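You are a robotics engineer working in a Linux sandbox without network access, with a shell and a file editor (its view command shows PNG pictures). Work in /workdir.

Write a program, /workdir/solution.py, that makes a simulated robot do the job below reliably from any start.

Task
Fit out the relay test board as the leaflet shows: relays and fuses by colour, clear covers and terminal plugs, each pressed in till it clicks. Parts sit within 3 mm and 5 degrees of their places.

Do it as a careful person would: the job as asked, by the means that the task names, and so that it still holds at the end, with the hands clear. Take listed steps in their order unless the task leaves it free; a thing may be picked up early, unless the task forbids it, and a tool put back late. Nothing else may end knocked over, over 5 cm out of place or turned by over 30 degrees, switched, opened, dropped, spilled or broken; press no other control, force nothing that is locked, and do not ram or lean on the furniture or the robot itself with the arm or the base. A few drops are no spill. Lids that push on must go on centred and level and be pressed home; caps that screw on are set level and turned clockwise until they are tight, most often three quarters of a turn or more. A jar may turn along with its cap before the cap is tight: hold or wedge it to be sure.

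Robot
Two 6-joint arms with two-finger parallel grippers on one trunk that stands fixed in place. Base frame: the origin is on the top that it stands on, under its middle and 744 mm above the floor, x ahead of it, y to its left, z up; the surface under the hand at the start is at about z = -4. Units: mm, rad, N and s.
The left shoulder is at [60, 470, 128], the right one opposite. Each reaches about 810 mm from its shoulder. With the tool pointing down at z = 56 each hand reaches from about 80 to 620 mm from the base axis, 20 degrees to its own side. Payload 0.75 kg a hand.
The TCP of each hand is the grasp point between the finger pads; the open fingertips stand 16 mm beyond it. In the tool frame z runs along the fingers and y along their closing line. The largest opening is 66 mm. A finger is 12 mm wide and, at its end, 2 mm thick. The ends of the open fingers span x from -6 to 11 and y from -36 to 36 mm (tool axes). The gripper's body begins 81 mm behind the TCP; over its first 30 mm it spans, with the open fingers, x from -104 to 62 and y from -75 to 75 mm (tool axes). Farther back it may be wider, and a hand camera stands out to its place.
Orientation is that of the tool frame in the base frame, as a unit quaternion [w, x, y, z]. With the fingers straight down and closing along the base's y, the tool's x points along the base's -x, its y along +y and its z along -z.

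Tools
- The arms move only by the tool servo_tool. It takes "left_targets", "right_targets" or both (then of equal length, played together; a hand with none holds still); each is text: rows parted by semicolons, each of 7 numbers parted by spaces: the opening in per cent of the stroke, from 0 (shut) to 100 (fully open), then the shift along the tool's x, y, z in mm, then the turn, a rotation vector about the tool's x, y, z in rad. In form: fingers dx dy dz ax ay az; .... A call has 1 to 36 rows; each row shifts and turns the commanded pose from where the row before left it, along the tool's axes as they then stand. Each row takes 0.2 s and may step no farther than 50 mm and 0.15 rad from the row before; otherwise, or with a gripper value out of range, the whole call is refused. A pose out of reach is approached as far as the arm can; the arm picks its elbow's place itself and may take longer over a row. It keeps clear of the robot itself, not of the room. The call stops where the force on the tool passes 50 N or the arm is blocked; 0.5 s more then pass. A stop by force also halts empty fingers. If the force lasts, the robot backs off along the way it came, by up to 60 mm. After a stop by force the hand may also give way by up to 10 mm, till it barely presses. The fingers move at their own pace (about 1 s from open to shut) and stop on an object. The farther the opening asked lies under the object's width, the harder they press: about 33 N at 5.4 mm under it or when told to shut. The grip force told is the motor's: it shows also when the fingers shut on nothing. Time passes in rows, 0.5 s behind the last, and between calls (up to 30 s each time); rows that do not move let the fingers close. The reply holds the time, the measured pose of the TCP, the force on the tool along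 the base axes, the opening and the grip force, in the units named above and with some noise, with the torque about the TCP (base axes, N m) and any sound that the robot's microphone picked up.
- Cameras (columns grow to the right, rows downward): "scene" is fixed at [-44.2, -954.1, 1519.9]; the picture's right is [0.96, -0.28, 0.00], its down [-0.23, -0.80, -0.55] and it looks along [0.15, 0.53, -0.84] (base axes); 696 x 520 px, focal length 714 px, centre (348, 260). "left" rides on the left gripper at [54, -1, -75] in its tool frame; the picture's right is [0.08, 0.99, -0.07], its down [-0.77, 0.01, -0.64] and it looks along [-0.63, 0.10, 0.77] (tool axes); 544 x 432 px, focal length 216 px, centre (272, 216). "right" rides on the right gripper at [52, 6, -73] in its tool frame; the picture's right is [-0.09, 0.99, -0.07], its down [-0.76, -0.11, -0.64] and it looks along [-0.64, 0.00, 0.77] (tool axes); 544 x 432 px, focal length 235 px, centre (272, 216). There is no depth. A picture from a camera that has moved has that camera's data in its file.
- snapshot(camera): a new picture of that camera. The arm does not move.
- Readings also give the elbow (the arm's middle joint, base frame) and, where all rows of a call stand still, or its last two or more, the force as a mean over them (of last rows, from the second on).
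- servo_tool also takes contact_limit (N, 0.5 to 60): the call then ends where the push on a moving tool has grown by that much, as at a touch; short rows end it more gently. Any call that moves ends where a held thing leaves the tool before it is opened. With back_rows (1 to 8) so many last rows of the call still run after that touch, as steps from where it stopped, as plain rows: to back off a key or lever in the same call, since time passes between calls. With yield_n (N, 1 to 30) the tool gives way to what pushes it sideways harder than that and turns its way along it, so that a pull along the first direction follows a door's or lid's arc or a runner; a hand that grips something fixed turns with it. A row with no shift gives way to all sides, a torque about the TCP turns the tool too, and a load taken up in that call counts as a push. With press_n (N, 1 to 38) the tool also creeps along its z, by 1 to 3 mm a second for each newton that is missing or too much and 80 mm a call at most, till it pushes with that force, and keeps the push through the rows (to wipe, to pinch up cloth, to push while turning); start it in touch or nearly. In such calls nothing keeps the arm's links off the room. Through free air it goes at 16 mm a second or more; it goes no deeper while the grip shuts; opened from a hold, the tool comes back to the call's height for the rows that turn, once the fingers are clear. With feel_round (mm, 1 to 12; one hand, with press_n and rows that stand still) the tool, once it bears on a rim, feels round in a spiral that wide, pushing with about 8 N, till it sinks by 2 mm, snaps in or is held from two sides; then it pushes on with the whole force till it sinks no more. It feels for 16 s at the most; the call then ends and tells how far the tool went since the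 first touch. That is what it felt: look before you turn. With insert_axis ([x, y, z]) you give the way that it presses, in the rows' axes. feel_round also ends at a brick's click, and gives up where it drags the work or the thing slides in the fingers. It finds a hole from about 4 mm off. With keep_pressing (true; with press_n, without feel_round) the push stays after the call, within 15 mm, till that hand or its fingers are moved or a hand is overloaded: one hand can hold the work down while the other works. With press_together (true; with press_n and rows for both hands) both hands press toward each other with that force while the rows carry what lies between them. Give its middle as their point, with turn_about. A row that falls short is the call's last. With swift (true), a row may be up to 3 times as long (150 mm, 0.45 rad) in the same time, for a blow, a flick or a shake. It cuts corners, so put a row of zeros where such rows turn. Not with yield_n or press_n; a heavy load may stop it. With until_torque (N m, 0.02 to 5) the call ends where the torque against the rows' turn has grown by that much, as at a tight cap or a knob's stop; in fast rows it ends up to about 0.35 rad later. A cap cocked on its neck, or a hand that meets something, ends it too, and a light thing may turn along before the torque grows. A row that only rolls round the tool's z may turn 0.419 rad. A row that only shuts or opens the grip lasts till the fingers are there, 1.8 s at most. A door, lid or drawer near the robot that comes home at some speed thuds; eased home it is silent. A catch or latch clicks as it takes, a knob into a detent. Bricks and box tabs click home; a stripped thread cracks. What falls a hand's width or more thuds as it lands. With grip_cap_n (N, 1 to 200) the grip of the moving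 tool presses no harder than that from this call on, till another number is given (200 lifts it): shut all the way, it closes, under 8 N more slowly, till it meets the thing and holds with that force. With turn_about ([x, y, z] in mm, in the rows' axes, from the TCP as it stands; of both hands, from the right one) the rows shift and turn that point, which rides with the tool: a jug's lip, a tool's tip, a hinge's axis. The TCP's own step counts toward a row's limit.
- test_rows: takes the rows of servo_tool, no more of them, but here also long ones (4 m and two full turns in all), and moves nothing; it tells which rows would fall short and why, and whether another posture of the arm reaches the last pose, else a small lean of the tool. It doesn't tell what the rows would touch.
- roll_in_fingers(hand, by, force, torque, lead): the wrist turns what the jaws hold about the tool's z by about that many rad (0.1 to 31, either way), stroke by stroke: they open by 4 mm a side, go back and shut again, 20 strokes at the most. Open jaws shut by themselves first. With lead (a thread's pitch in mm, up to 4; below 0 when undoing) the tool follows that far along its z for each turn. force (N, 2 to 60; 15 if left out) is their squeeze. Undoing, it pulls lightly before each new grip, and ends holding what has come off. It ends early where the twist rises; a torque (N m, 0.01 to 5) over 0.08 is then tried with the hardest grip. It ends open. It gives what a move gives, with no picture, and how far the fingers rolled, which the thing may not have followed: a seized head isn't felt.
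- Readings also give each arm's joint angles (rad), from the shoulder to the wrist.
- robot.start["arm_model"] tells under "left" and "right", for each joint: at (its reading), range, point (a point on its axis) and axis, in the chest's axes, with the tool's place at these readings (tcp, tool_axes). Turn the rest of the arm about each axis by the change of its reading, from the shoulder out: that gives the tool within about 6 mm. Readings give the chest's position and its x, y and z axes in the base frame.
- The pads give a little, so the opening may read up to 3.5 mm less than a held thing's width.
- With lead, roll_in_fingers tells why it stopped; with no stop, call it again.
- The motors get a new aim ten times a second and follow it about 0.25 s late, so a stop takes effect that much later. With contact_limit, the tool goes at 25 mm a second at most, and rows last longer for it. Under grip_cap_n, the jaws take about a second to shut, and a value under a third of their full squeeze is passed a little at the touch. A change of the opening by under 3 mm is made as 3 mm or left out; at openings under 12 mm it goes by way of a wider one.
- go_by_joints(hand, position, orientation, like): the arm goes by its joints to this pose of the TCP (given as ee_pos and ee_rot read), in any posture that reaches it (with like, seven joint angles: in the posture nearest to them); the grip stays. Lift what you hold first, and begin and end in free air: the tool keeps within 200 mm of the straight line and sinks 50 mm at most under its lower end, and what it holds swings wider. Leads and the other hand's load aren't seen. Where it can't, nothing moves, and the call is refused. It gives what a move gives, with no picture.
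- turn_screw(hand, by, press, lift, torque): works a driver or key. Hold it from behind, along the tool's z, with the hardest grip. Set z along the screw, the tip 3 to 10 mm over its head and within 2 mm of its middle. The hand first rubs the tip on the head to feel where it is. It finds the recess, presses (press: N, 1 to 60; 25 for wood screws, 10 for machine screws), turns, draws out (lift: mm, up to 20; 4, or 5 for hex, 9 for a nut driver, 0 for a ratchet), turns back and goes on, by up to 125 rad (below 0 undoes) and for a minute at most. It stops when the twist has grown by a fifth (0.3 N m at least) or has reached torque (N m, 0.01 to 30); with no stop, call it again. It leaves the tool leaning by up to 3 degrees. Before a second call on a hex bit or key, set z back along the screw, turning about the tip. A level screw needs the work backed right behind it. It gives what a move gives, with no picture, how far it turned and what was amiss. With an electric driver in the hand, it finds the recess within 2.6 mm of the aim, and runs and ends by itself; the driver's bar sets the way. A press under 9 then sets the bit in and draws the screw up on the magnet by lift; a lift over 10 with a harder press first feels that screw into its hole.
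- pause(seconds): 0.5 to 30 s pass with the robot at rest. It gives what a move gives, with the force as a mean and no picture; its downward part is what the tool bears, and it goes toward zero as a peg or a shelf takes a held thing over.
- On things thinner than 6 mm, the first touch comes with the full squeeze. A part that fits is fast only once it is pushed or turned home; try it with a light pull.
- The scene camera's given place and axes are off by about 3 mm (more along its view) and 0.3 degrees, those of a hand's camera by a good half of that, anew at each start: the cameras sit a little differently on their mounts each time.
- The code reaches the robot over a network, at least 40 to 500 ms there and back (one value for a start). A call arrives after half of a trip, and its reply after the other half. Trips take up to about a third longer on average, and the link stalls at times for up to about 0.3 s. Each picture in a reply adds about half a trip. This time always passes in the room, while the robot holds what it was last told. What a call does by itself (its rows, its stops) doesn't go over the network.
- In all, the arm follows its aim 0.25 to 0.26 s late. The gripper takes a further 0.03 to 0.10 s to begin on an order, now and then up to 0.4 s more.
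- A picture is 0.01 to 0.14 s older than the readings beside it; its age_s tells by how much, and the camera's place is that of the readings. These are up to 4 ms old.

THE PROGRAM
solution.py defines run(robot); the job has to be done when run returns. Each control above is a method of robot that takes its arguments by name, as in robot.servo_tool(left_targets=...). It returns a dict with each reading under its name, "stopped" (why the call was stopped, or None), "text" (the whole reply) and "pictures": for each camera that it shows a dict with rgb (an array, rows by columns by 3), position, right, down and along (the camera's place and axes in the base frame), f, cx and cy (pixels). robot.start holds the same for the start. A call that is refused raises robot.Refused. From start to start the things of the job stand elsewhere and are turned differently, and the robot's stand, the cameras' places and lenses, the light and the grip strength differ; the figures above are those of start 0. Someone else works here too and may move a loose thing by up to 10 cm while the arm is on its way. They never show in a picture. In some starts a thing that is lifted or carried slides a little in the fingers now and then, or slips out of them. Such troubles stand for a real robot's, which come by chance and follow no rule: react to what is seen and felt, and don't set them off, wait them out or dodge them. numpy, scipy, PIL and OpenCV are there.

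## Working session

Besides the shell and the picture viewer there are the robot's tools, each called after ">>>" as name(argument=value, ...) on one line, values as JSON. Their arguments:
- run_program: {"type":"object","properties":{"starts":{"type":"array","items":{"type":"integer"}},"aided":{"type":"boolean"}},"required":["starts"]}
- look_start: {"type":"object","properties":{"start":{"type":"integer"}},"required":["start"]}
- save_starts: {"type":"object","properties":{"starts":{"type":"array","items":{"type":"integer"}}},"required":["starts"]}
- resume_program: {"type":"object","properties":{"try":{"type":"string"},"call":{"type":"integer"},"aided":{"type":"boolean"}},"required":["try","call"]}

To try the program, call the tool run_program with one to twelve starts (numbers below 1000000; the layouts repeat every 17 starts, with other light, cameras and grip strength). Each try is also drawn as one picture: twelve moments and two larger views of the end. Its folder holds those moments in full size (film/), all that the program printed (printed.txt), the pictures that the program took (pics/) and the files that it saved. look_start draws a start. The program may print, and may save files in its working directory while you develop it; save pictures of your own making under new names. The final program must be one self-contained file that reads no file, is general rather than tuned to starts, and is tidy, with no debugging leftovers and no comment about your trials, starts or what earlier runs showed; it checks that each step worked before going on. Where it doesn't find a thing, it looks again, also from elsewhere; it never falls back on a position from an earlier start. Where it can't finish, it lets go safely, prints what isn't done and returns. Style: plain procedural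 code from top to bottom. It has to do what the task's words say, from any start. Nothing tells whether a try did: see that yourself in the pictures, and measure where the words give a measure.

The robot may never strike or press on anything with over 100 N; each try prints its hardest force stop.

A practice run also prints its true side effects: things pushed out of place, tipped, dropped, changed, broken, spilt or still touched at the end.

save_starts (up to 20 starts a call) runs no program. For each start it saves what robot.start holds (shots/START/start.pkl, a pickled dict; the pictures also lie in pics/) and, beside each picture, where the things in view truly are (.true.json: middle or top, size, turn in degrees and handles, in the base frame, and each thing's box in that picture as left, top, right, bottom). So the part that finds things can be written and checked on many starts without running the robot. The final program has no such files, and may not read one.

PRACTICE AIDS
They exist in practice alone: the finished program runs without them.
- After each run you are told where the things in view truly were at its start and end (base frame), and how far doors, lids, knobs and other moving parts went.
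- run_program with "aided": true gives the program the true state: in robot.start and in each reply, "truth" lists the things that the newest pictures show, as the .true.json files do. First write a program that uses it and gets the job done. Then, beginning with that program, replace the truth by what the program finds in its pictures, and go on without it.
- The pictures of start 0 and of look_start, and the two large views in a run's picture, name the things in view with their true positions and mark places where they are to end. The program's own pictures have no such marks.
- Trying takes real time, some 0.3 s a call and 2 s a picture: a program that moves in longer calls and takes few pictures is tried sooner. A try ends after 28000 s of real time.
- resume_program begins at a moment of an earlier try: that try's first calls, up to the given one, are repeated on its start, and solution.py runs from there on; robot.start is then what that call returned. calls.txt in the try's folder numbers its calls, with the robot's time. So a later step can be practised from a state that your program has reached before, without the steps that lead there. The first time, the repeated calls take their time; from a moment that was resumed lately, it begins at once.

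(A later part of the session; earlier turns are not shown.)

>>> run_program(starts=[170005,340006,510007,680008,850009,8505,25506,42507,59508,76509,935015,765012])

```text
start 170005: the program ran to its end; ended at 1040 s after 545 calls; force stops 1, the hardest at 50 N; side effects: none; picture: runs/028_start170005/film.png
truly, at the start (base frame, mm): blue relay middle [217.0, -205.0, 14.0], turned 72.0 degrees; yellow relay middle [213.0, -263.0, 14.0], turned -38.0 degrees; yellow relay middle [204.0, -372.0, 14.0], turned -108.0 degrees; blue relay middle [197.0, -316.0, 14.0], turned -31.0 degrees; relay cover middle [304.0, -218.0, 14.0], turned -127.0 degrees; relay cover middle [309.0, -271.0, 14.0], turned 75.0 degrees; relay cover middle [295.0, -324.0, 14.0], turned 120.0 degrees; relay cover middle [275.0, -387.0, 14.0], turned 86.0 degrees; red fuse middle [376.0, 318.0, 12.0], turned -95.0 degrees; red fuse middle [372.0, 264.0, 12.0], turned -95.0 degrees; blue fuse middle [381.0, 373.0, 12.0], turned -95.0 degrees; red fuse middle [367.0, 209.0, 12.0], turned -95.0 degrees; terminal plug middle [284.0, 381.0, 8.0], turned -95.0 degrees; terminal plug middle [280.0, 326.0, 8.0], turned -95.0 degrees; terminal plug middle [275.0, 272.0, 8.0], turned -95.0 degrees; terminal plug middle [270.0, 218.0, 8.0], turned -95.0 degrees
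truly, at the end (base frame, mm): blue relay middle [313.0, 77.0, 35.0], turned -90.0 degrees; yellow relay middle [313.0, 23.0, 34.0], turned -90.0 degrees; yellow relay middle [313.0, -32.0, 34.0], turned -90.0 degrees; blue relay middle [313.0, -86.0, 34.0], turned -90.0 degrees; relay cover middle [313.0, 77.0, 41.0], turned -90.0 degrees; relay cover middle [313.0, 22.0, 41.0], turned 90.0 degrees; relay cover middle [313.0, -32.0, 41.0], turned 90.0 degrees; relay cover middle [313.0, -87.0, 41.0], turned -90.0 degrees; red fuse middle [268.0, 22.0, 28.0], turned -89.0 degrees; red fuse middle [268.0, -87.0, 28.0], turned 90.0 degrees; blue fuse middle [268.0, -33.0, 28.0], turned -90.0 degrees; red fuse middle [268.0, 77.0, 28.0], turned -90.0 degrees; terminal plug middle [229.0, -33.0, 25.0], turned -90.0 degrees; terminal plug middle [229.0, 77.0, 25.0], turned -90.0 degrees; terminal plug middle [229.0, 22.0, 25.0], turned -90.0 degrees; terminal plug middle [229.0, -87.0, 25.0], turned -90.0 degrees
All parts are fitted.

start 340006: the program ran to its end; ended at 1071 s after 551 calls; force stops 0; side effects: none; picture: runs/028_start340006/film.png
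truly, at the start (base frame, mm): blue relay middle [347.0, 322.0, 15.0], turned -24.0 degrees; yellow relay middle [381.0, 358.0, 15.0], turned -141.0 degrees; yellow relay middle [350.0, 265.0, 15.0], turned -168.0 degrees; blue relay middle [302.0, 219.0, 15.0], turned -130.0 degrees; relay cover middle [453.0, 359.0, 14.0], turned 79.0 degrees; relay cover middle [458.0, 295.0, 14.0], turned 165.0 degrees; relay cover middle [444.0, 238.0, 14.0], turned 64.0 degrees; relay cover middle [430.0, 190.0, 14.0], turned -117.0 degrees; red fuse middle [345.0, -328.0, 11.0], turned 54.0 degrees; red fuse middle [328.0, -369.0, 12.0], turned -126.0 degrees; blue fuse middle [392.0, -282.0, 12.0], turned -126.0 degrees; red fuse middle [296.0, -413.0, 12.0], turned -126.0 degrees; terminal plug middle [314.0, -225.0, 8.0], turned -126.0 degrees; terminal plug middle [282.0, -269.0, 8.0], turned -126.0 degrees; terminal plug middle [266.0, -327.0, 8.0], turned -118.0 degrees; terminal plug middle [218.0, -356.0, 8.0], turned -126.0 degrees
truly, at the end (base frame, mm): blue relay middle [335.0, -86.0, 34.0], turned -97.0 degrees; yellow relay middle [348.0, 21.0, 34.0], turned -97.0 degrees; yellow relay middle [341.0, -33.0, 35.0], turned -96.0 degrees; blue relay middle [355.0, 75.0, 34.0], turned -97.0 degrees; relay cover middle [355.0, 75.0, 41.0], turned 84.0 degrees; relay cover middle [348.0, 21.0, 41.0], turned 83.0 degrees; relay cover middle [341.0, -32.0, 41.0], turned -96.0 degrees; relay cover middle [335.0, -86.0, 41.0], turned 84.0 degrees; red fuse middle [311.0, 81.0, 29.0], turned -98.0 degrees; red fuse middle [291.0, -80.0, 28.0], turned 83.0 degrees; blue fuse middle [298.0, -26.0, 28.0], turned 84.0 degrees; red fuse middle [304.0, 27.0, 28.0],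 turned 83.0 degrees; terminal plug middle [252.0, -76.0, 25.0], turned -97.0 degrees; terminal plug middle [265.0, 32.0, 25.0], turned -97.0 degrees; terminal plug middle [259.0, -22.0, 25.0], turned -97.0 degrees; terminal plug middle [272.0, 85.0, 25.0], turned -97.0 degrees
All parts are fitted.

start 510007: the program ran to its end; ended at 1214 s after 593 calls; force stops 3, the hardest at 50 N; side effects: none; picture: runs/028_start510007/film.png
truly, at the start (base frame, mm): blue relay middle [334.0, -428.0, 18.0], turned 16.0 degrees; yellow relay middle [321.0, -376.0, 18.0], turned 27.0 degrees; yellow relay middle [344.0, -252.0, 18.0], turned -42.0 degrees; blue relay middle [346.0, -309.0, 18.0], turned -26.0 degrees; relay cover middle [218.0, -419.0, 18.0], turned 4.0 degrees; relay cover middle [220.0, -351.0, 18.0], turned -100.0 degrees; relay cover middle [237.0, -307.0, 18.0], turned 82.0 degrees; relay cover middle [224.0, -248.0, 18.0], turned 180.0 degrees; red fuse middle [248.0, 212.0, 15.0], turned 92.0 degrees; red fuse middle [246.0, 265.0, 15.0], turned 92.0 degrees; blue fuse middle [250.0, 159.0, 15.0], turned 92.0 degrees; red fuse middle [245.0, 318.0, 15.0], turned 92.0 degrees; terminal plug middle [345.0, 162.0, 11.0], turned 92.0 degrees; terminal plug middle [343.0, 215.0, 11.0], turned 92.0 degrees; terminal plug middle [341.0, 268.0, 11.0], turned 92.0 degrees; terminal plug middle [339.0, 321.0, 11.0], turned 92.0 degrees
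truly, at the end (base frame, mm): blue relay middle [291.0, 40.0, 37.0], turned -91.0 degrees; yellow relay middle [291.0, -13.0, 37.0], turned -89.0 degrees; yellow relay middle [291.0, -66.0, 37.0], turned -91.0 degrees; blue relay middle [291.0, -119.0, 37.0], turned -90.0 degrees; relay cover middle [291.0, 41.0, 43.0], turned 90.0 degrees; relay cover middle [291.0, -13.0, 43.0], turned -90.0 degrees; relay cover middle [291.0, -66.0, 43.0], turned -90.0 degrees; relay cover middle [291.0, -119.0, 43.0], turned -90.0 degrees; red fuse middle [248.0, -13.0, 31.0], turned 90.0 degrees; red fuse middle [248.0, 40.0, 31.0], turned 90.0 degrees; blue fuse middle [248.0, -67.0, 31.0], turned 90.0 degrees; red fuse middle [248.0, -119.0, 31.0], turned 90.0 degrees; terminal plug middle [209.0, -13.0, 27.0], turned -90.0 degrees; terminal plug middle [209.0, 40.0, 27.0], turned -90.0 degrees; terminal plug middle [209.0, -66.0, 27.0], turned -90.0 degrees; terminal plug middle [210.0, -119.0, 27.0], turned -90.0 degrees
All parts are fitted.

start 680008: the program ran to its end; ended at 993 s after 512 calls; force stops 0; side effects: none; picture: runs/028_start680008/film.png
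truly, at the start (base frame, mm): blue relay middle [231.0, 224.0, 16.0], turned -146.0 degrees; yellow relay middle [226.0, 292.0, 16.0], turned 111.0 degrees; yellow relay middle [248.0, 144.0, 16.0], turned 39.0 degrees; blue relay middle [202.0, 337.0, 16.0], turned -137.0 degrees; relay cover middle [328.0, 350.0, 16.0], turned 103.0 degrees; relay cover middle [326.0, 289.0, 16.0], turned -155.0 degrees; relay cover middle [333.0, 231.0, 16.0], turned -160.0 degrees; relay cover middle [340.0, 173.0, 16.0], turned 3.0 degrees; red fuse middle [343.0, -315.0, 13.0], turned -100.0 degrees; red fuse middle [333.0, -372.0, 13.0], turned -100.0 degrees; blue fuse middle [353.0, -259.0, 13.0], turned -100.0 degrees; red fuse middle [323.0, -428.0, 13.0], turned -100.0 degrees; terminal plug middle [253.0, -242.0, 9.0], turned -100.0 degrees; terminal plug middle [243.0, -298.0, 9.0], turned -100.0 degrees; terminal plug middle [233.0, -354.0, 9.0], turned -100.0 degrees; terminal plug middle [223.0, -410.0, 9.0], turned -100.0 degrees
truly, at the end (base frame, mm): blue relay middle [296.0, -112.0, 37.0], turned -97.0 degrees; yellow relay middle [302.0, -56.0, 37.0], turned -96.0 degrees; yellow relay middle [309.0, 1.0, 37.0], turned -97.0 degrees; blue relay middle [316.0, 58.0, 37.0], turned -97.0 degrees; relay cover middle [316.0, 58.0, 44.0], turned -97.0 degrees; relay cover middle [309.0, 2.0, 44.0], turned 83.0 degrees; relay cover middle [302.0, -55.0, 44.0], turned -96.0 degrees; relay cover middle [296.0, -112.0, 44.0], turned 83.0 degrees; red fuse middle [263.0, 8.0, 30.0], turned -97.0 degrees; red fuse middle [250.0, -106.0, 30.0], turned -96.0 degrees; blue fuse middle [256.0, -49.0, 30.0], turned -97.0 degrees; red fuse middle [270.0, 64.0, 30.0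], turned 83.0 degrees; terminal plug middle [209.0, -101.0, 27.0], turned -97.0 degrees; terminal plug middle [222.0, 12.0, 27.0], turned -96.0 degrees; terminal plug middle [229.0, 69.0, 27.0], turned -96.0 degrees; terminal plug middle [215.0, -45.0, 27.0], turned -97.0 degrees
All parts are fitted.

start 850009: the program ran to its end; ended at 1312 s after 577 calls; force stops 0; side effects: none; picture: runs/028_start850009/film.png
truly, at the start (base frame, mm): blue relay middle [271.0, 204.0, 24.0], turned 126.0 degrees; yellow relay middle [246.0, 375.0, 24.0], turned -143.0 degrees; yellow relay middle [272.0, 263.0, 24.0], turned 93.0 degrees; blue relay middle [262.0, 310.0, 24.0], turned 98.0 degrees; relay cover middle [348.0, 373.0, 23.0], turned -67.0 degrees; relay cover middle [353.0, 319.0, 23.0], turned 95.0 degrees; relay cover middle [338.0, 264.0, 23.0], turned -67.0 degrees; relay cover middle [370.0, 205.0, 23.0], turned 116.0 degrees; red fuse middle [404.0, -290.0, 21.0], turned -70.0 degrees; red fuse middle [413.0, -358.0, 20.0], turned 95.0 degrees; blue fuse middle [370.0, -233.0, 20.0], turned 100.0 degrees; red fuse middle [444.0, -400.0, 21.0], turned -70.0 degrees; terminal plug middle [287.0, -270.0, 17.0], turned -70.0 degrees; terminal plug middle [307.0, -325.0, 17.0], turned -70.0 degrees; terminal plug middle [327.0, -380.0, 17.0], turned -70.0 degrees; terminal plug middle [347.0, -435.0, 17.0], turned -70.0 degrees
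truly, at the end (base frame, mm): blue relay middle [310.0, 56.0, 45.0], turned -84.0 degrees; yellow relay middle [323.0, -60.0, 45.0], turned -84.0 degrees; yellow relay middle [316.0, -2.0, 45.0], turned -84.0 degrees; blue relay middle [329.0, -118.0, 45.0], turned -83.0 degrees; relay cover middle [310.0, 56.0, 52.0], turned -84.0 degrees; relay cover middle [316.0, -2.0, 52.0], turned 96.0 degrees; relay cover middle [323.0, -60.0, 52.0], turned -84.0 degrees; relay cover middle [329.0, -118.0, 52.0], turned 96.0 degrees; red fuse middle [269.0, -7.0, 39.0], turned -83.0 degrees; red fuse middle [282.0, -123.0, 39.0], turned -83.0 degrees; blue fuse middle [275.0, -65.0, 39.0], turned 97.0 degrees; terminal plug middle [227.0, -12.0, 35.0], turned -83.0 degrees; terminal plug middle [240.0, -128.0, 35.0], turned -84.0 degrees; terminal plug middle [233.0, -70.0, 35.0], turned -84.0 degrees; relay tray middle [310.0, 288.0, 3.0], turned -85.0 degrees; fuse tray middle [364.0, -337.0, 7.0], turned -70.0 degrees
All parts are fitted.

start 8505: the program ran to its end; ended at 1211 s after 638 calls; force stops 2, the hardest at 50 N; side effects: none; picture: runs/028_start8505/film.png
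truly, at the start (base frame, mm): blue relay middle [217.0, -206.0, 14.0], turned 72.0 degrees; yellow relay middle [213.0, -263.0, 14.0], turned -38.0 degrees; yellow relay middle [204.0, -372.0, 14.0], turned -108.0 degrees; blue relay middle [197.0, -316.0, 14.0], turned -31.0 degrees; relay cover middle [304.0, -218.0, 14.0], turned -127.0 degrees; relay cover middle [309.0, -271.0, 14.0], turned 75.0 degrees; relay cover middle [295.0, -324.0, 14.0], turned 120.0 degrees; relay cover middle [275.0, -387.0, 14.0], turned 86.0 degrees; red fuse middle [376.0, 318.0, 12.0], turned -95.0 degrees; red fuse middle [372.0, 264.0, 12.0], turned -95.0 degrees; blue fuse middle [381.0, 372.0, 12.0], turned -95.0 degrees; red fuse middle [367.0, 209.0, 12.0], turned -95.0 degrees; terminal plug middle [284.0, 381.0, 8.0], turned -95.0 degrees; terminal plug middle [280.0, 326.0, 8.0], turned -95.0 degrees; terminal plug middle [275.0, 272.0, 8.0], turned -95.0 degrees; terminal plug middle [270.0, 217.0, 8.0], turned -95.0 degrees
truly, at the end (base frame, mm): blue relay middle [313.0, 77.0, 35.0], turned -89.0 degrees; yellow relay middle [313.0, -32.0, 35.0], turned -90.0 degrees; yellow relay middle [313.0, 23.0, 34.0], turned -90.0 degrees; blue relay middle [313.0, -86.0, 34.0], turned -90.0 degrees; relay cover middle [313.0, 77.0, 41.0], turned -90.0 degrees; relay cover middle [313.0, 22.0, 41.0], turned -90.0 degrees; relay cover middle [313.0, -32.0, 41.0], turned 90.0 degrees; relay cover middle [313.0, -87.0, 41.0], turned -90.0 degrees; red fuse middle [268.0, 77.0, 28.0], turned -90.0 degrees; red fuse middle [268.0, 22.0, 28.0], turned -90.0 degrees; blue fuse middle [268.0, -32.0, 29.0], turned -89.0 degrees; red fuse middle [268.0, -88.0, 28.0], turned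 90.0 degrees; terminal plug middle [229.0, -87.0, 25.0], turned -90.0 degrees; terminal plug middle [229.0, 22.0, 25.0], turned -90.0 degrees; terminal plug middle [229.0, -33.0, 25.0], turned -90.0 degrees; terminal plug middle [229.0, 77.0, 25.0], turned -90.0 degrees
All parts are fitted.

start 25506: the program ran to its end; ended at 1156 s after 543 calls; force stops 0; side effects: none; picture: runs/028_start25506/film.png
truly, at the start (base frame, mm): blue relay middle [347.0, 322.0, 15.0], turned -24.0 degrees; yellow relay middle [381.0, 358.0, 15.0], turned -141.0 degrees; yellow relay middle [350.0, 265.0, 15.0], turned -168.0 degrees; blue relay middle [302.0, 219.0, 15.0], turned -130.0 degrees; relay cover middle [453.0, 359.0, 14.0], turned 79.0 degrees; relay cover middle [458.0, 295.0, 14.0], turned 165.0 degrees; relay cover middle [444.0, 238.0, 14.0], turned 64.0 degrees; relay cover middle [430.0, 190.0, 14.0], turned -117.0 degrees; red fuse middle [345.0, -328.0, 11.0], turned 54.0 degrees; red fuse middle [328.0, -369.0, 12.0], turned -126.0 degrees; blue fuse middle [392.0, -282.0, 12.0], turned -126.0 degrees; red fuse middle [296.0, -413.0, 12.0], turned -126.0 degrees; terminal plug middle [314.0, -225.0, 8.0], turned -126.0 degrees; terminal plug middle [282.0, -269.0, 8.0], turned -126.0 degrees; terminal plug middle [266.0, -327.0, 8.0], turned -118.0 degrees; terminal plug middle [218.0, -356.0, 8.0], turned -126.0 degrees
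truly, at the end (base frame, mm): blue relay middle [335.0, -86.0, 34.0], turned -97.0 degrees; yellow relay middle [341.0, -32.0, 34.0], turned -97.0 degrees; yellow relay middle [348.0, 21.0, 34.0], turned -97.0 degrees; blue relay middle [354.0, 75.0, 35.0], turned -97.0 degrees; relay cover middle [355.0, 75.0, 41.0], turned 83.0 degrees; relay cover middle [348.0, 21.0, 41.0], turned -97.0 degrees; relay cover middle [341.0, -32.0, 41.0], turned -97.0 degrees; relay cover middle [335.0, -86.0, 41.0], turned -97.0 degrees; red fuse middle [311.0, 81.0, 28.0], turned -98.0 degrees; red fuse middle [291.0, -80.0, 28.0], turned 83.0 degrees; blue fuse middle [297.0, -27.0, 28.0], turned 83.0 degrees; red fuse middle [304.0, 28.0, 28.0], turned 82.0 degrees; terminal plug middle [252.0, -76.0, 25.0], turned -97.0 degrees; terminal plug middle [265.0, 32.0, 25.0], turned -97.0 degrees; terminal plug middle [272.0, 85.0, 25.0], turned -97.0 degrees; terminal plug middle [259.0, -22.0, 25.0], turned -97.0 degrees
All parts are fitted.

start 42507: the program ran to its end; ended at 1358 s after 570 calls; force stops 0; side effects: none; picture: runs/028_start42507/film.png
truly, at the start (base frame, mm): blue relay middle [334.0, -428.0, 18.0], turned 16.0 degrees; yellow relay middle [321.0, -376.0, 18.0], turned 27.0 degrees; yellow relay middle [344.0, -252.0, 18.0], turned -42.0 degrees; blue relay middle [346.0, -309.0, 18.0], turned -26.0 degrees; relay cover middle [218.0, -419.0, 18.0], turned 4.0 degrees; relay cover middle [220.0, -351.0, 18.0], turned -100.0 degrees; relay cover middle [237.0, -307.0, 18.0], turned 82.0 degrees; relay cover middle [224.0, -248.0, 18.0], turned 180.0 degrees; red fuse middle [248.0, 212.0, 15.0], turned 92.0 degrees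; red fuse middle [246.0, 265.0, 15.0], turned 92.0 degrees; blue fuse middle [250.0, 159.0, 15.0], turned 92.0 degrees; red fuse middle [245.0, 318.0, 15.0], turned 92.0 degrees; terminal plug middle [345.0, 162.0, 11.0], turned 92.0 degrees; terminal plug middle [343.0, 215.0, 11.0], turned 92.0 degrees; terminal plug middle [341.0, 268.0, 11.0], turned 92.0 degrees; terminal plug middle [339.0, 321.0, 11.0], turned 92.0 degrees
truly, at the end (base frame, mm): blue relay middle [291.0, 41.0, 37.0], turned -90.0 degrees; yellow relay middle [291.0, -12.0, 37.0], turned -91.0 degrees; yellow relay middle [291.0, -66.0, 37.0], turned -90.0 degrees; blue relay middle [291.0, -119.0, 38.0], turned -90.0 degrees; relay cover middle [291.0, 41.0, 43.0], turned -90.0 degrees; relay cover middle [291.0, -13.0, 43.0], turned -91.0 degrees; relay cover middle [291.0, -66.0, 43.0], turned -90.0 degrees; relay cover middle [291.0, -119.0, 43.0], turned -90.0 degrees; red fuse middle [248.0, -13.0, 31.0], turned 90.0 degrees; red fuse middle [248.0, 40.0, 31.0], turned 91.0 degrees; blue fuse middle [248.0, -67.0, 31.0], turned 90.0 degrees; red fuse middle [248.0, -119.0, 31.0], turned 90.0 degrees; terminal plug middle [209.0, 40.0, 27.0], turned -90.0 degrees; terminal plug middle [209.0, -66.0, 27.0], turned -90.0 degrees; terminal plug middle [209.0, -13.0, 27.0], turned -90.0 degrees; terminal plug middle [210.0, -119.0, 27.0], turned -90.0 degrees
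All parts are fitted.

start 59508: the program ran to its end; ended at 964 s after 495 calls; force stops 0; side effects: none; picture: runs/028_start59508/film.png
truly, at the start (base frame, mm): blue relay middle [231.0, 224.0, 16.0], turned -146.0 degrees; yellow relay middle [226.0, 292.0, 16.0], turned 111.0 degrees; yellow relay middle [248.0, 144.0, 16.0], turned 39.0 degrees; blue relay middle [202.0, 337.0, 16.0], turned -137.0 degrees; relay cover middle [328.0, 350.0, 16.0], turned 103.0 degrees; relay cover middle [326.0, 289.0, 16.0], turned -155.0 degrees; relay cover middle [333.0, 231.0, 16.0], turned -160.0 degrees; relay cover middle [340.0, 173.0, 16.0], turned 3.0 degrees; red fuse middle [343.0, -315.0, 13.0], turned -100.0 degrees; red fuse middle [333.0, -372.0, 13.0], turned -100.0 degrees; blue fuse middle [353.0, -259.0, 13.0], turned -100.0 degrees; red fuse middle [323.0, -428.0, 13.0], turned -100.0 degrees; terminal plug middle [253.0, -242.0, 9.0], turned -100.0 degrees; terminal plug middle [243.0, -298.0, 9.0], turned -100.0 degrees; terminal plug middle [233.0, -354.0, 9.0], turned -100.0 degrees; terminal plug middle [223.0, -410.0, 9.0], turned -100.0 degrees
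truly, at the end (base frame, mm): blue relay middle [296.0, -112.0, 37.0], turned -97.0 degrees; yellow relay middle [302.0, -55.0, 37.0], turned -97.0 degrees; yellow relay middle [309.0, 1.0, 37.0], turned -97.0 degrees; blue relay middle [316.0, 58.0, 37.0], turned -97.0 degrees; relay cover middle [316.0, 58.0, 44.0], turned -97.0 degrees; relay cover middle [309.0, 2.0, 44.0], turned 83.0 degrees; relay cover middle [302.0, -55.0, 44.0], turned -97.0 degrees; relay cover middle [296.0, -112.0, 44.0], turned 82.0 degrees; red fuse middle [263.0, 8.0, 30.0], turned -97.0 degrees; red fuse middle [270.0, 64.0, 30.0], turned 83.0 degrees; blue fuse middle [256.0, -49.0, 30.0], turned -96.0 degrees; red fuse middle [250.0, -106.0, 30.0], turned -97.0 degrees; terminal plug middle [215.0, -45.0, 27.0], turned -96.0 degrees; terminal plug middle [209.0, -101.0, 27.0], turned -97.0 degrees; terminal plug middle [229.0, 69.0, 27.0], turned -97.0 degrees; terminal plug middle [222.0, 12.0, 27.0], turned -97.0 degrees
All parts are fitted.

start 76509: the program ran to its end; ended at 1230 s after 541 calls; force stops 0; side effects: none; picture: runs/028_start76509/film.png
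truly, at the start (base frame, mm): blue relay middle [271.0, 204.0, 24.0], turned 126.0 degrees; yellow relay middle [246.0, 375.0, 24.0], turned -143.0 degrees; yellow relay middle [272.0, 263.0, 24.0], turned 93.0 degrees; blue relay middle [262.0, 310.0, 24.0], turned 98.0 degrees; relay cover middle [348.0, 373.0, 23.0], turned -67.0 degrees; relay cover middle [353.0, 319.0, 23.0], turned 95.0 degrees; relay cover middle [338.0, 264.0, 23.0], turned -67.0 degrees; relay cover middle [370.0, 205.0, 23.0], turned 116.0 degrees; red fuse middle [404.0, -290.0, 21.0], turned -70.0 degrees; red fuse middle [413.0, -358.0, 20.0], turned 95.0 degrees; blue fuse middle [370.0, -233.0, 20.0], turned 100.0 degrees; red fuse middle [444.0, -400.0, 21.0], turned -70.0 degrees; terminal plug middle [287.0, -270.0, 17.0], turned -70.0 degrees; terminal plug middle [307.0, -325.0, 17.0], turned -70.0 degrees; terminal plug middle [327.0, -380.0, 17.0], turned -70.0 degrees; terminal plug middle [347.0, -435.0, 17.0], turned -70.0 degrees
truly, at the end (base frame, mm): blue relay middle [310.0, 56.0, 45.0], turned -83.0 degrees; yellow relay middle [316.0, -2.0, 45.0], turned -84.0 degrees; yellow relay middle [323.0, -60.0, 45.0], turned -83.0 degrees; blue relay middle [329.0, -118.0, 45.0], turned -84.0 degrees; relay cover middle [310.0, 56.0, 52.0], turned -84.0 degrees; relay cover middle [316.0, -2.0, 52.0], turned -84.0 degrees; relay cover middle [323.0, -60.0, 52.0], turned -83.0 degrees; relay cover middle [329.0, -118.0, 52.0], turned 96.0 degrees; red fuse middle [269.0, -6.0, 39.0], turned -84.0 degrees; red fuse middle [282.0, -123.0, 39.0], turned -83.0 degrees; blue fuse middle [275.0, -65.0, 39.0], turned 96.0 degrees; red fuse middle [262.0, 51.0, 39.0],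 turned -84.0 degrees; terminal plug middle [233.0, -70.0, 35.0], turned -84.0 degrees; terminal plug middle [221.0, 46.0, 35.0], turned -84.0 degrees; terminal plug middle [240.0, -128.0, 35.0], turned -84.0 degrees; terminal plug middle [227.0, -12.0, 35.0], turned -84.0 degrees
All parts are fitted.

start 935015: the program ran to its end; ended at 1185 s after 652 calls; force stops 0; side effects: none; picture: runs/028_start935015/film.png
truly, at the start (base frame, mm): blue relay middle [424.0, -382.0, 17.0], turned -105.0 degrees; yellow relay middle [426.0, -328.0, 17.0], turned -70.0 degrees; yellow relay middle [424.0, -268.0, 17.0], turned 114.0 degrees; blue relay middle [432.0, -446.0, 17.0], turned 117.0 degrees; relay cover middle [335.0, -441.0, 17.0], turned -79.0 degrees; relay cover middle [345.0, -392.0, 17.0], turned 86.0 degrees; relay cover middle [356.0, -338.0, 17.0], turned -78.0 degrees; relay cover middle [347.0, -274.0, 17.0], turned -83.0 degrees; red fuse middle [195.0, 235.0, 15.0], turned 94.0 degrees; red fuse middle [192.0, 289.0, 15.0], turned 94.0 degrees; blue fuse middle [198.0, 180.0, 15.0], turned 94.0 degrees; red fuse middle [188.0, 344.0, 15.0], turned 94.0 degrees; terminal plug middle [268.0, 186.0, 10.0], turned 110.0 degrees; terminal plug middle [272.0, 239.0, 11.0], turned 106.0 degrees; terminal plug middle [288.0, 295.0, 11.0], turned 94.0 degrees; terminal plug middle [285.0, 350.0, 11.0], turned 94.0 degrees
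truly, at the end (base frame, mm): blue relay middle [328.0, -128.0, 37.0], turned -76.0 degrees; yellow relay middle [302.0, -22.0, 38.0], turned -76.0 degrees; yellow relay middle [315.0, -75.0, 37.0], turned -77.0 degrees; blue relay middle [289.0, 31.0, 37.0], turned -76.0 degrees; relay cover middle [289.0, 31.0, 44.0], turned -76.0 degrees; relay cover middle [302.0, -22.0, 44.0], turned -76.0 degrees; relay cover middle [315.0, -75.0, 44.0], turned -76.0 degrees; relay cover middle [328.0, -128.0, 44.0], turned -76.0 degrees; red fuse middle [246.0, 21.0, 32.0], turned 105.0 degrees; red fuse middle [285.0, -139.0, 31.0], turned 104.0 degrees; blue fuse middle [272.0, -85.0, 31.0], turned 104.0 degrees; red fuse middle [259.0, -33.0, 31.0], turned 104.0 degrees; terminal plug middle [221.0, -42.0, 27.0], turned -76.0 degrees; terminal plug middle [234.0, -95.0, 27.0], turned -76.0 degrees; terminal plug middle [208.0, 11.0, 27.0], turned -76.0 degrees; terminal plug middle [247.0, -148.0, 27.0], turned -76.0 degrees
All parts are fitted.

start 765012: the program ran to its end; ended at 1351 s after 556 calls; force stops 0; side effects: none; picture: runs/028_start765012/film.png
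truly, at the start (base frame, mm): blue relay middle [232.0, 386.0, 19.0], turned 149.0 degrees; yellow relay middle [262.0, 329.0, 19.0], turned -96.0 degrees; yellow relay middle [272.0, 216.0, 19.0], turned 14.0 degrees; blue relay middle [238.0, 270.0, 19.0], turned 79.0 degrees; relay cover middle [340.0, 387.0, 19.0], turned 65.0 degrees; relay cover middle [360.0, 333.0, 19.0], turned 97.0 degrees; relay cover middle [353.0, 281.0, 19.0], turned 4.0 degrees; relay cover middle [374.0, 221.0, 19.0], turned -96.0 degrees; red fuse middle [231.0, -182.0, 16.0], turned -41.0 degrees; red fuse middle [269.0, -215.0, 16.0], turned -41.0 degrees; blue fuse middle [193.0, -149.0, 16.0], turned -41.0 degrees; red fuse middle [308.0, -249.0, 16.0], turned -41.0 degrees; terminal plug middle [134.0, -217.0, 13.0], turned -41.0 degrees; terminal plug middle [172.0, -250.0, 13.0], turned -41.0 degrees; terminal plug middle [210.0, -283.0, 13.0], turned -41.0 degrees; terminal plug middle [249.0, -317.0, 13.0], turned -41.0 degrees
truly, at the end (base frame, mm): blue relay middle [330.0, -27.0, 38.0], turned -83.0 degrees; yellow relay middle [318.0, 73.0, 37.0], turned -83.0 degrees; yellow relay middle [324.0, 23.0, 37.0], turned -82.0 degrees; blue relay middle [311.0, 124.0, 37.0], turned -82.0 degrees; relay cover middle [311.0, 124.0, 43.0], turned 98.0 degrees; relay cover middle [317.0, 74.0, 43.0], turned 97.0 degrees; relay cover middle [324.0, 23.0, 43.0], turned -82.0 degrees; relay cover middle [331.0, -27.0, 43.0], turned -83.0 degrees; red fuse middle [270.0, 118.0, 31.0], turned -82.0 degrees; red fuse middle [276.0, 69.0, 31.0], turned -82.0 degrees; blue fuse middle [283.0, 19.0, 31.0], turned -82.0 degrees; red fuse middle [289.0, -32.0, 31.0], turned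 -82.0 degrees; terminal plug middle [240.0, 64.0, 28.0], turned -82.0 degrees; terminal plug middle [233.0, 114.0, 28.0], turned -83.0 degrees; terminal plug middle [253.0, -37.0, 28.0], turned -83.0 degrees; terminal plug middle [247.0, 13.0, 28.0], turned -82.0 degrees
All parts are fitted.
```

```bash
cd /workdir && cmp solution.py tmp/solution027.py && cmp solution.py runs/028_start850009/solution.py && echo "same file"; python - <<'E'
import glob,cv2,numpy as np
def pics(d):
    return [x for x in sorted(glob.glob(d+'/pics/*.png')) if 'scene' not in x]
def tile(f,label):
    im=cv2.imread(f)[::-1,::-1].copy();cv2.putText(im,label,(5,30),0,1,(0,0,255),2)
    return cv2.resize(im,None,fx=0.9,fy=0.9,interpolation=cv2.INTER_AREA)
ims=[tile(pics(d)[-1],d.split('start')[1]) for d in sorted(glob.glob('runs/028_start*'))]
cv2.imwrite('tmp/end028.png',np.vstack([np.hstack(ims[i:i+4]) for i in range(0,12,4)]))
E
grep -n -i -E "debug|truth|pickle|open\(|trial|start [0-9]|run 0" solution.py; grep -n -E "^(import|from) |print\(" solution.py; tail -22 solution.py
```

```text
same file
6:import re
7:from functools import lru_cache
8:from itertools import product
10:import cv2
11:import numpy as np
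12:from scipy.optimize import least_squares
13:from scipy.spatial import ConvexHull
14:from scipy.spatial.transform import Rotation
1844:        print("Nothing is done: the board was not found.")
1857:    print("Not fitted: " + ", ".join(missing) if missing else "All parts are fitted.")
                             "place": frame(np.insert(facts["seat"], 1, y) * job["size"])})


def run(robot):
    job = {"arms": {side: arm_of(robot, side) for side in ("left", "right")}, "size": 1.0, "row": 0.5, "unsecured": 0,
           "parts": [], "seats": [], "vacated": [], "failed": [], "clutter": np.zeros(GRID_SHAPE, np.float32)}
    views = survey(job)
    if views is None:
        print("Nothing is done: the board was not found.")
        return
    take_stock(job, views)
    labels = study_board(job)
    take_stock(job, views)
    lay_out_seats(job, labels)
    for _ in range(2):
        attempts = dict.fromkeys(STEPS, 20)
        while due := [step for step in STEPS if attempts[step] and empty_seats(job, step)]:
            attempts[due[0]] = attempts[due[0]] - 1 if fill_one(job, empty_seats(job, due[0])) else 0
    for arm in job["arms"].values():
        park(job, arm)
    missing = [seat["name"] for seat in job["seats"] if not seat["done"]]
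    print("Not fitted: " + ", ".join(missing) if missing else "All parts are fitted.")
```

View /workdir/runs/028_start850009/film.png

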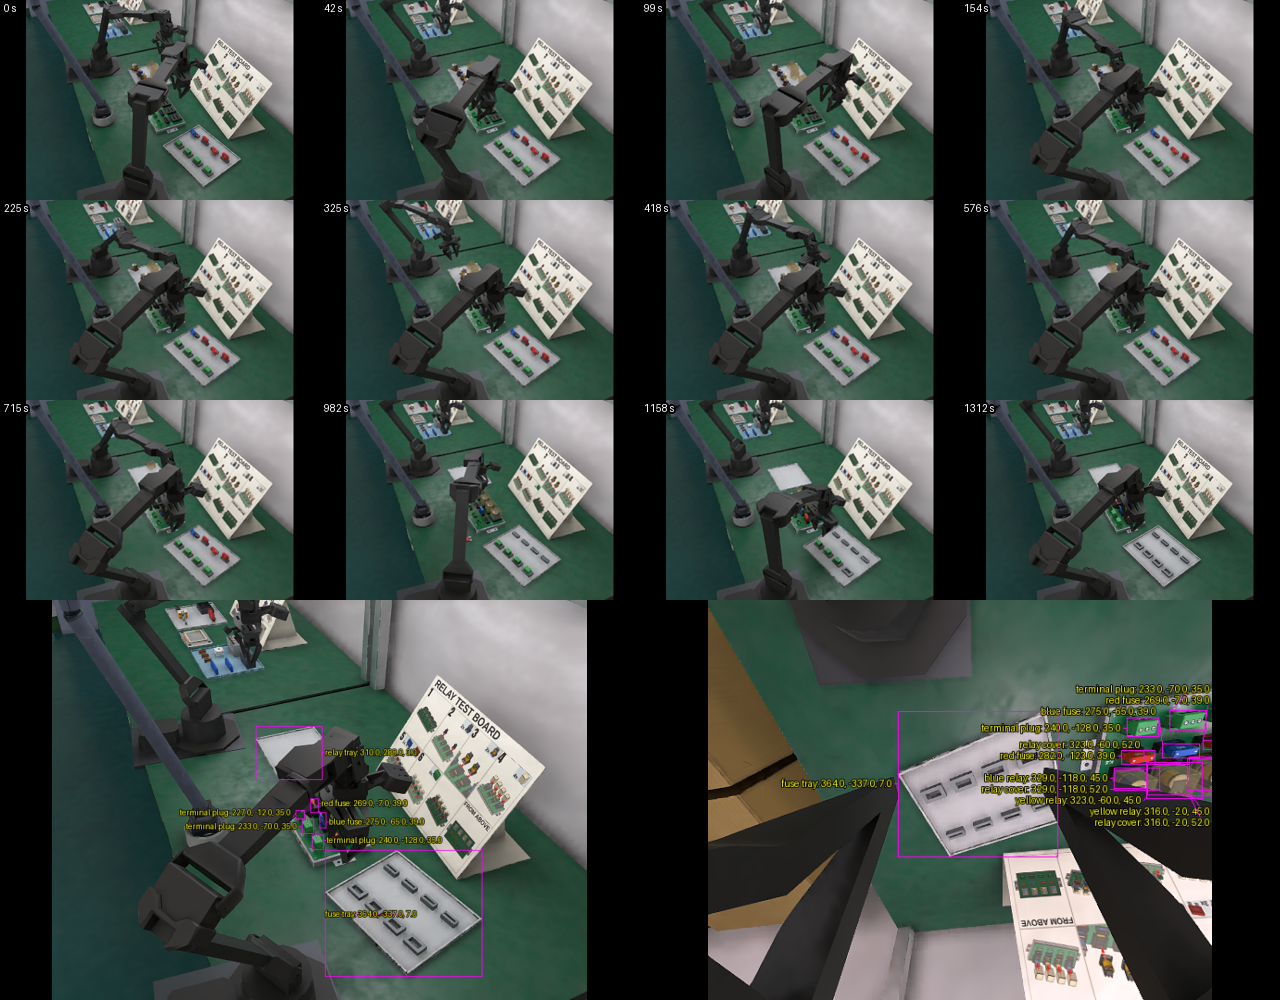

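View /workdir/tmp/end028.png

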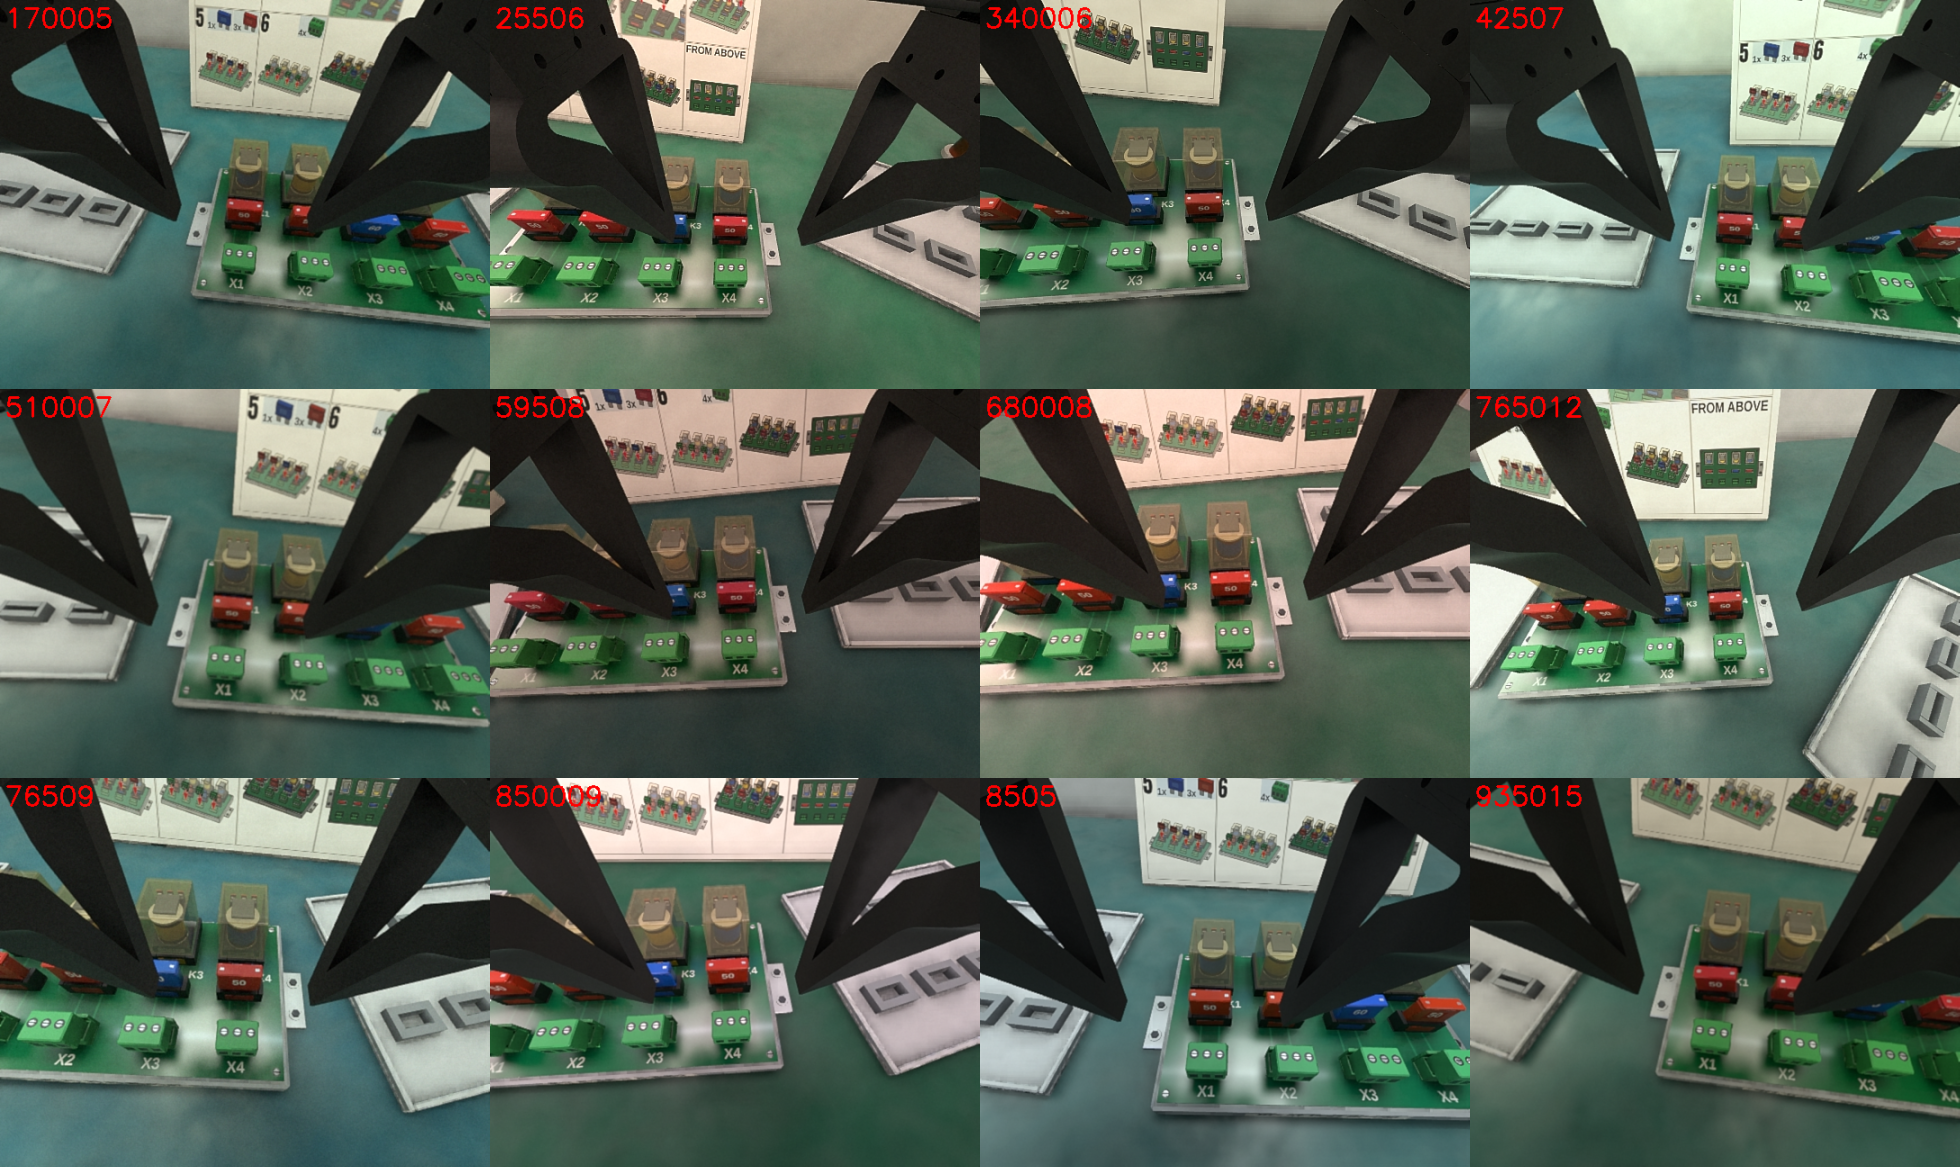

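```bash
cd /workdir && ls runs/028_start850009/film && python - <<'E'
import glob,cv2,numpy as np
d='runs/028_start850009'
f=[x for x in sorted(glob.glob(d+'/pics/*.png')) if 'scene' not in x and not x.split('/')[-1].startswith('000')]
t=[float(l.split()[1]) for l in open(d+'/calls.txt') if 'snapshot' in l]
print(len(f),len(t))
pairs=list(zip(f[::-1],t[::-1]))[::-1]
sel=[p for p in pairs if 900<p[1]<1130]
print(len(sel))
sel=[sel[int(i)] for i in np.linspace(0,len(sel)-1,min(len(sel),30))]
ims=[]
for x,s in sel:
    im=cv2.imread(x)[::-1,::-1].copy();cv2.putText(im,'%d s'%s,(5,40),0,1.3,(0,0,255),3);ims.append(cv2.resize(im,(320,254),interpolation=cv2.INTER_AREA))
while len(ims)%6: ims.append(ims[0]*0)
cv2.imwrite('tmp/seq850009.png',np.vstack([np.hstack(ims[i:i+6]) for i in range(0,len(ims),6)]))
im=cv2.imread(glob.glob(d+'/film/09_*')[0]);cv2.imwrite('tmp/spot850009.png',cv2.resize(im,None,fx=1.6,fy=1.6,interpolation=cv2.INTER_CUBIC))
E
```

```text
00_0s.png
01_42s.png
02_99s.png
03_154s.png
04_225s.png
05_325s.png
06_418s.png
07_576s.png
08_715s.png
09_982s.png
10_1158s.png
11_1312s.png
152 152
26
```

View /workdir/tmp/spot850009.png

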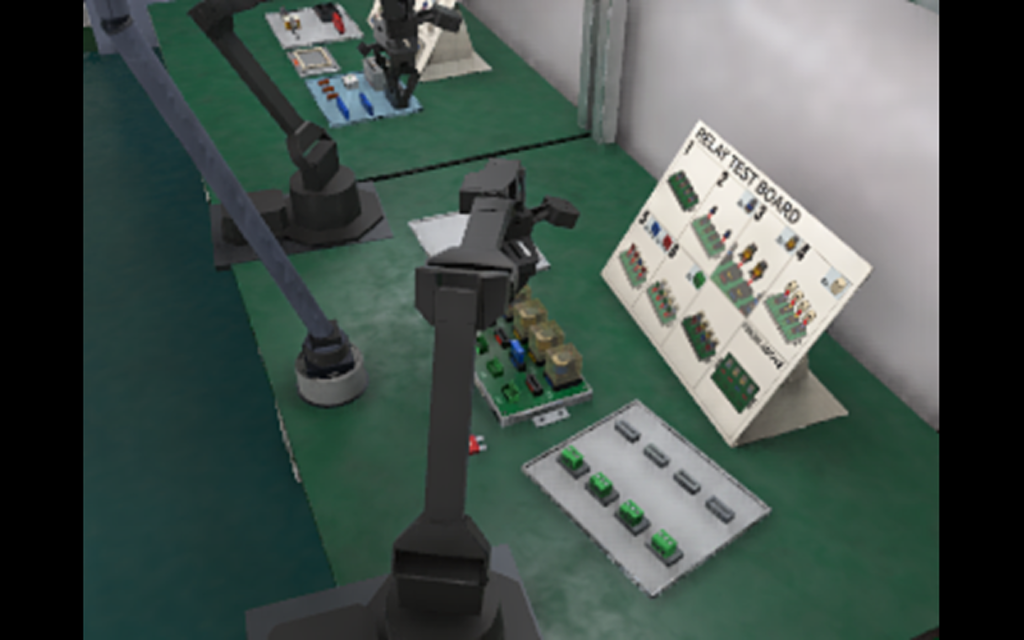

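View /workdir/tmp/seq850009.png

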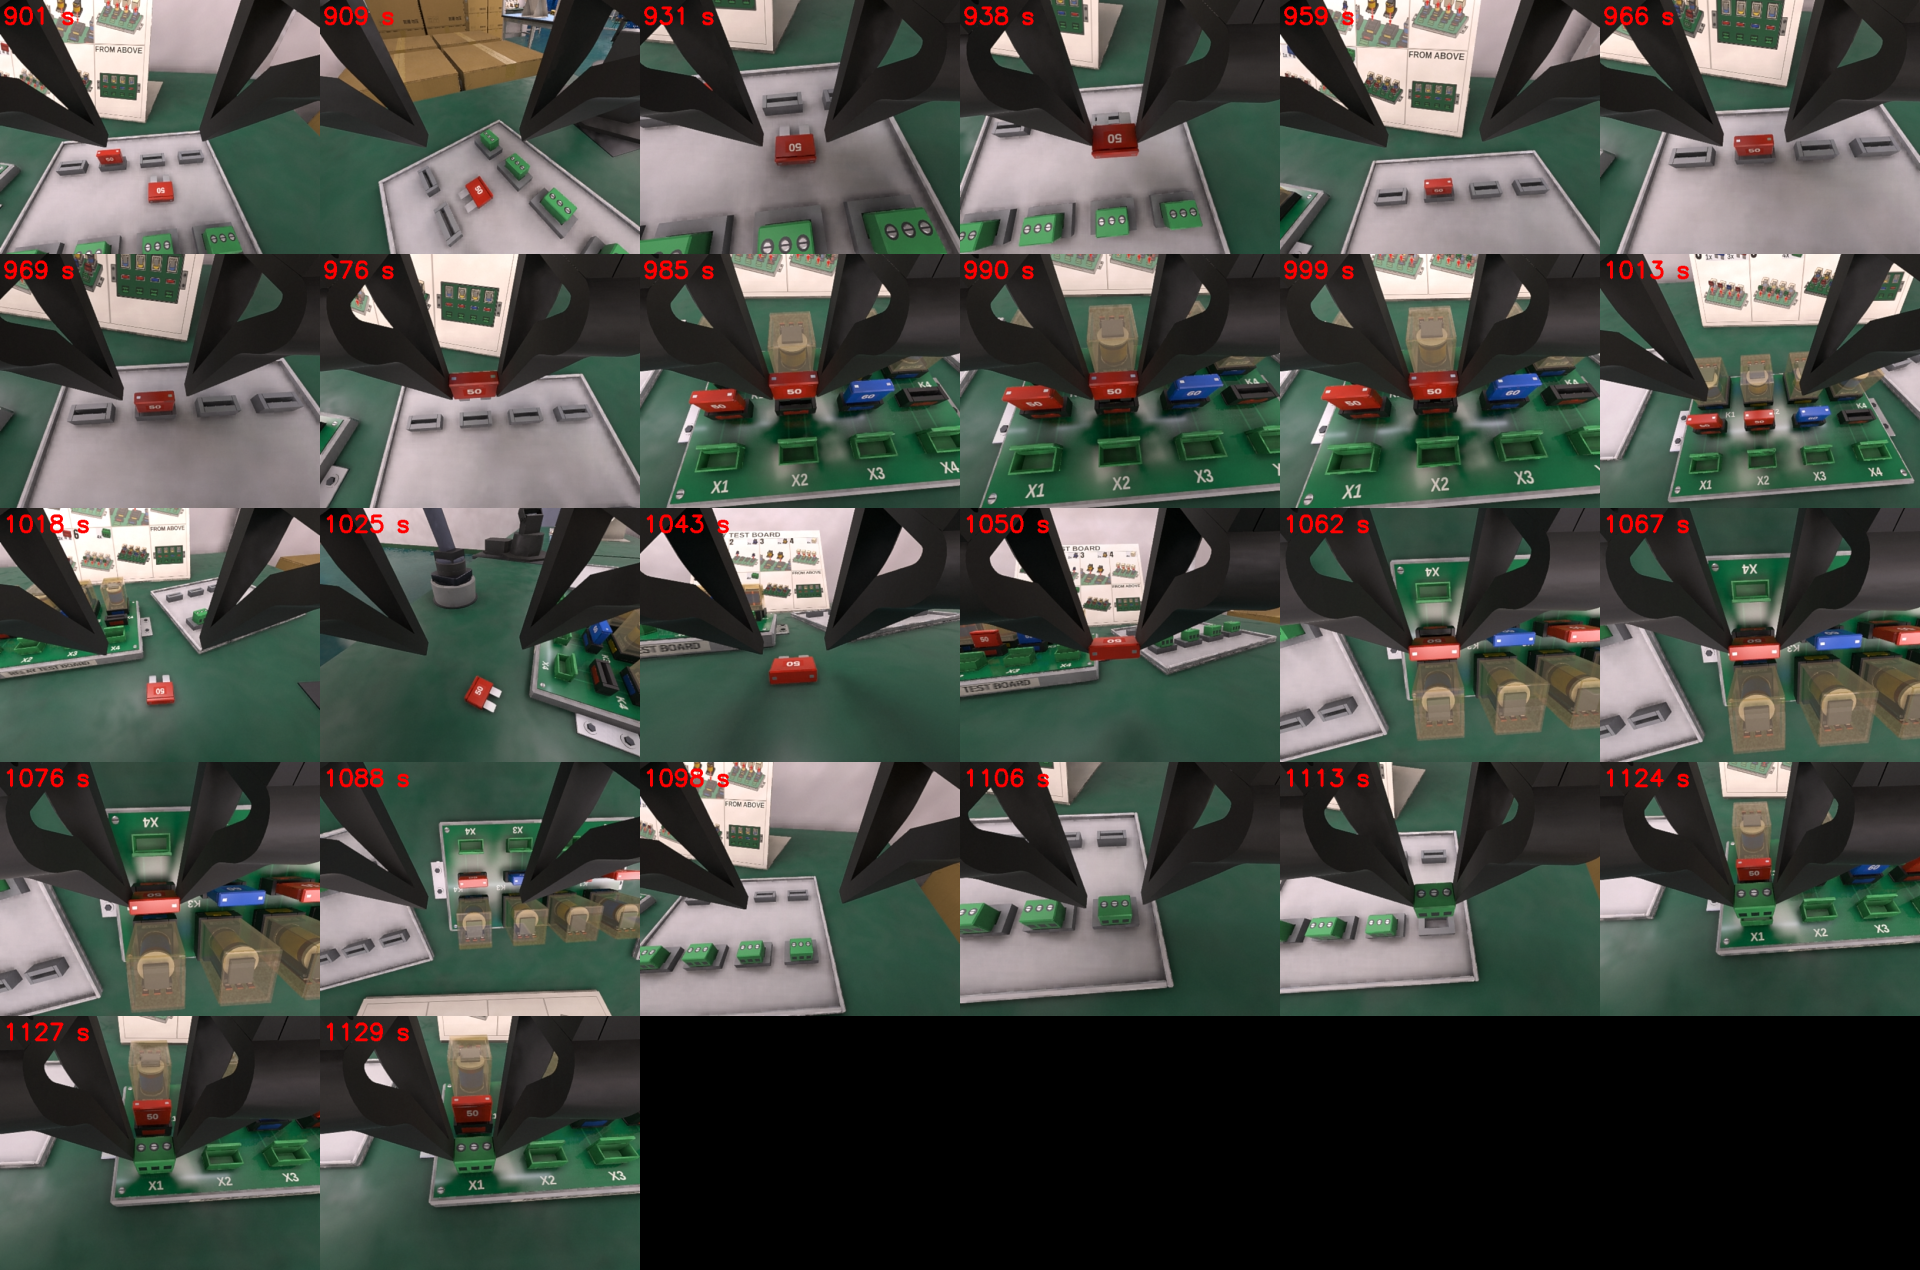

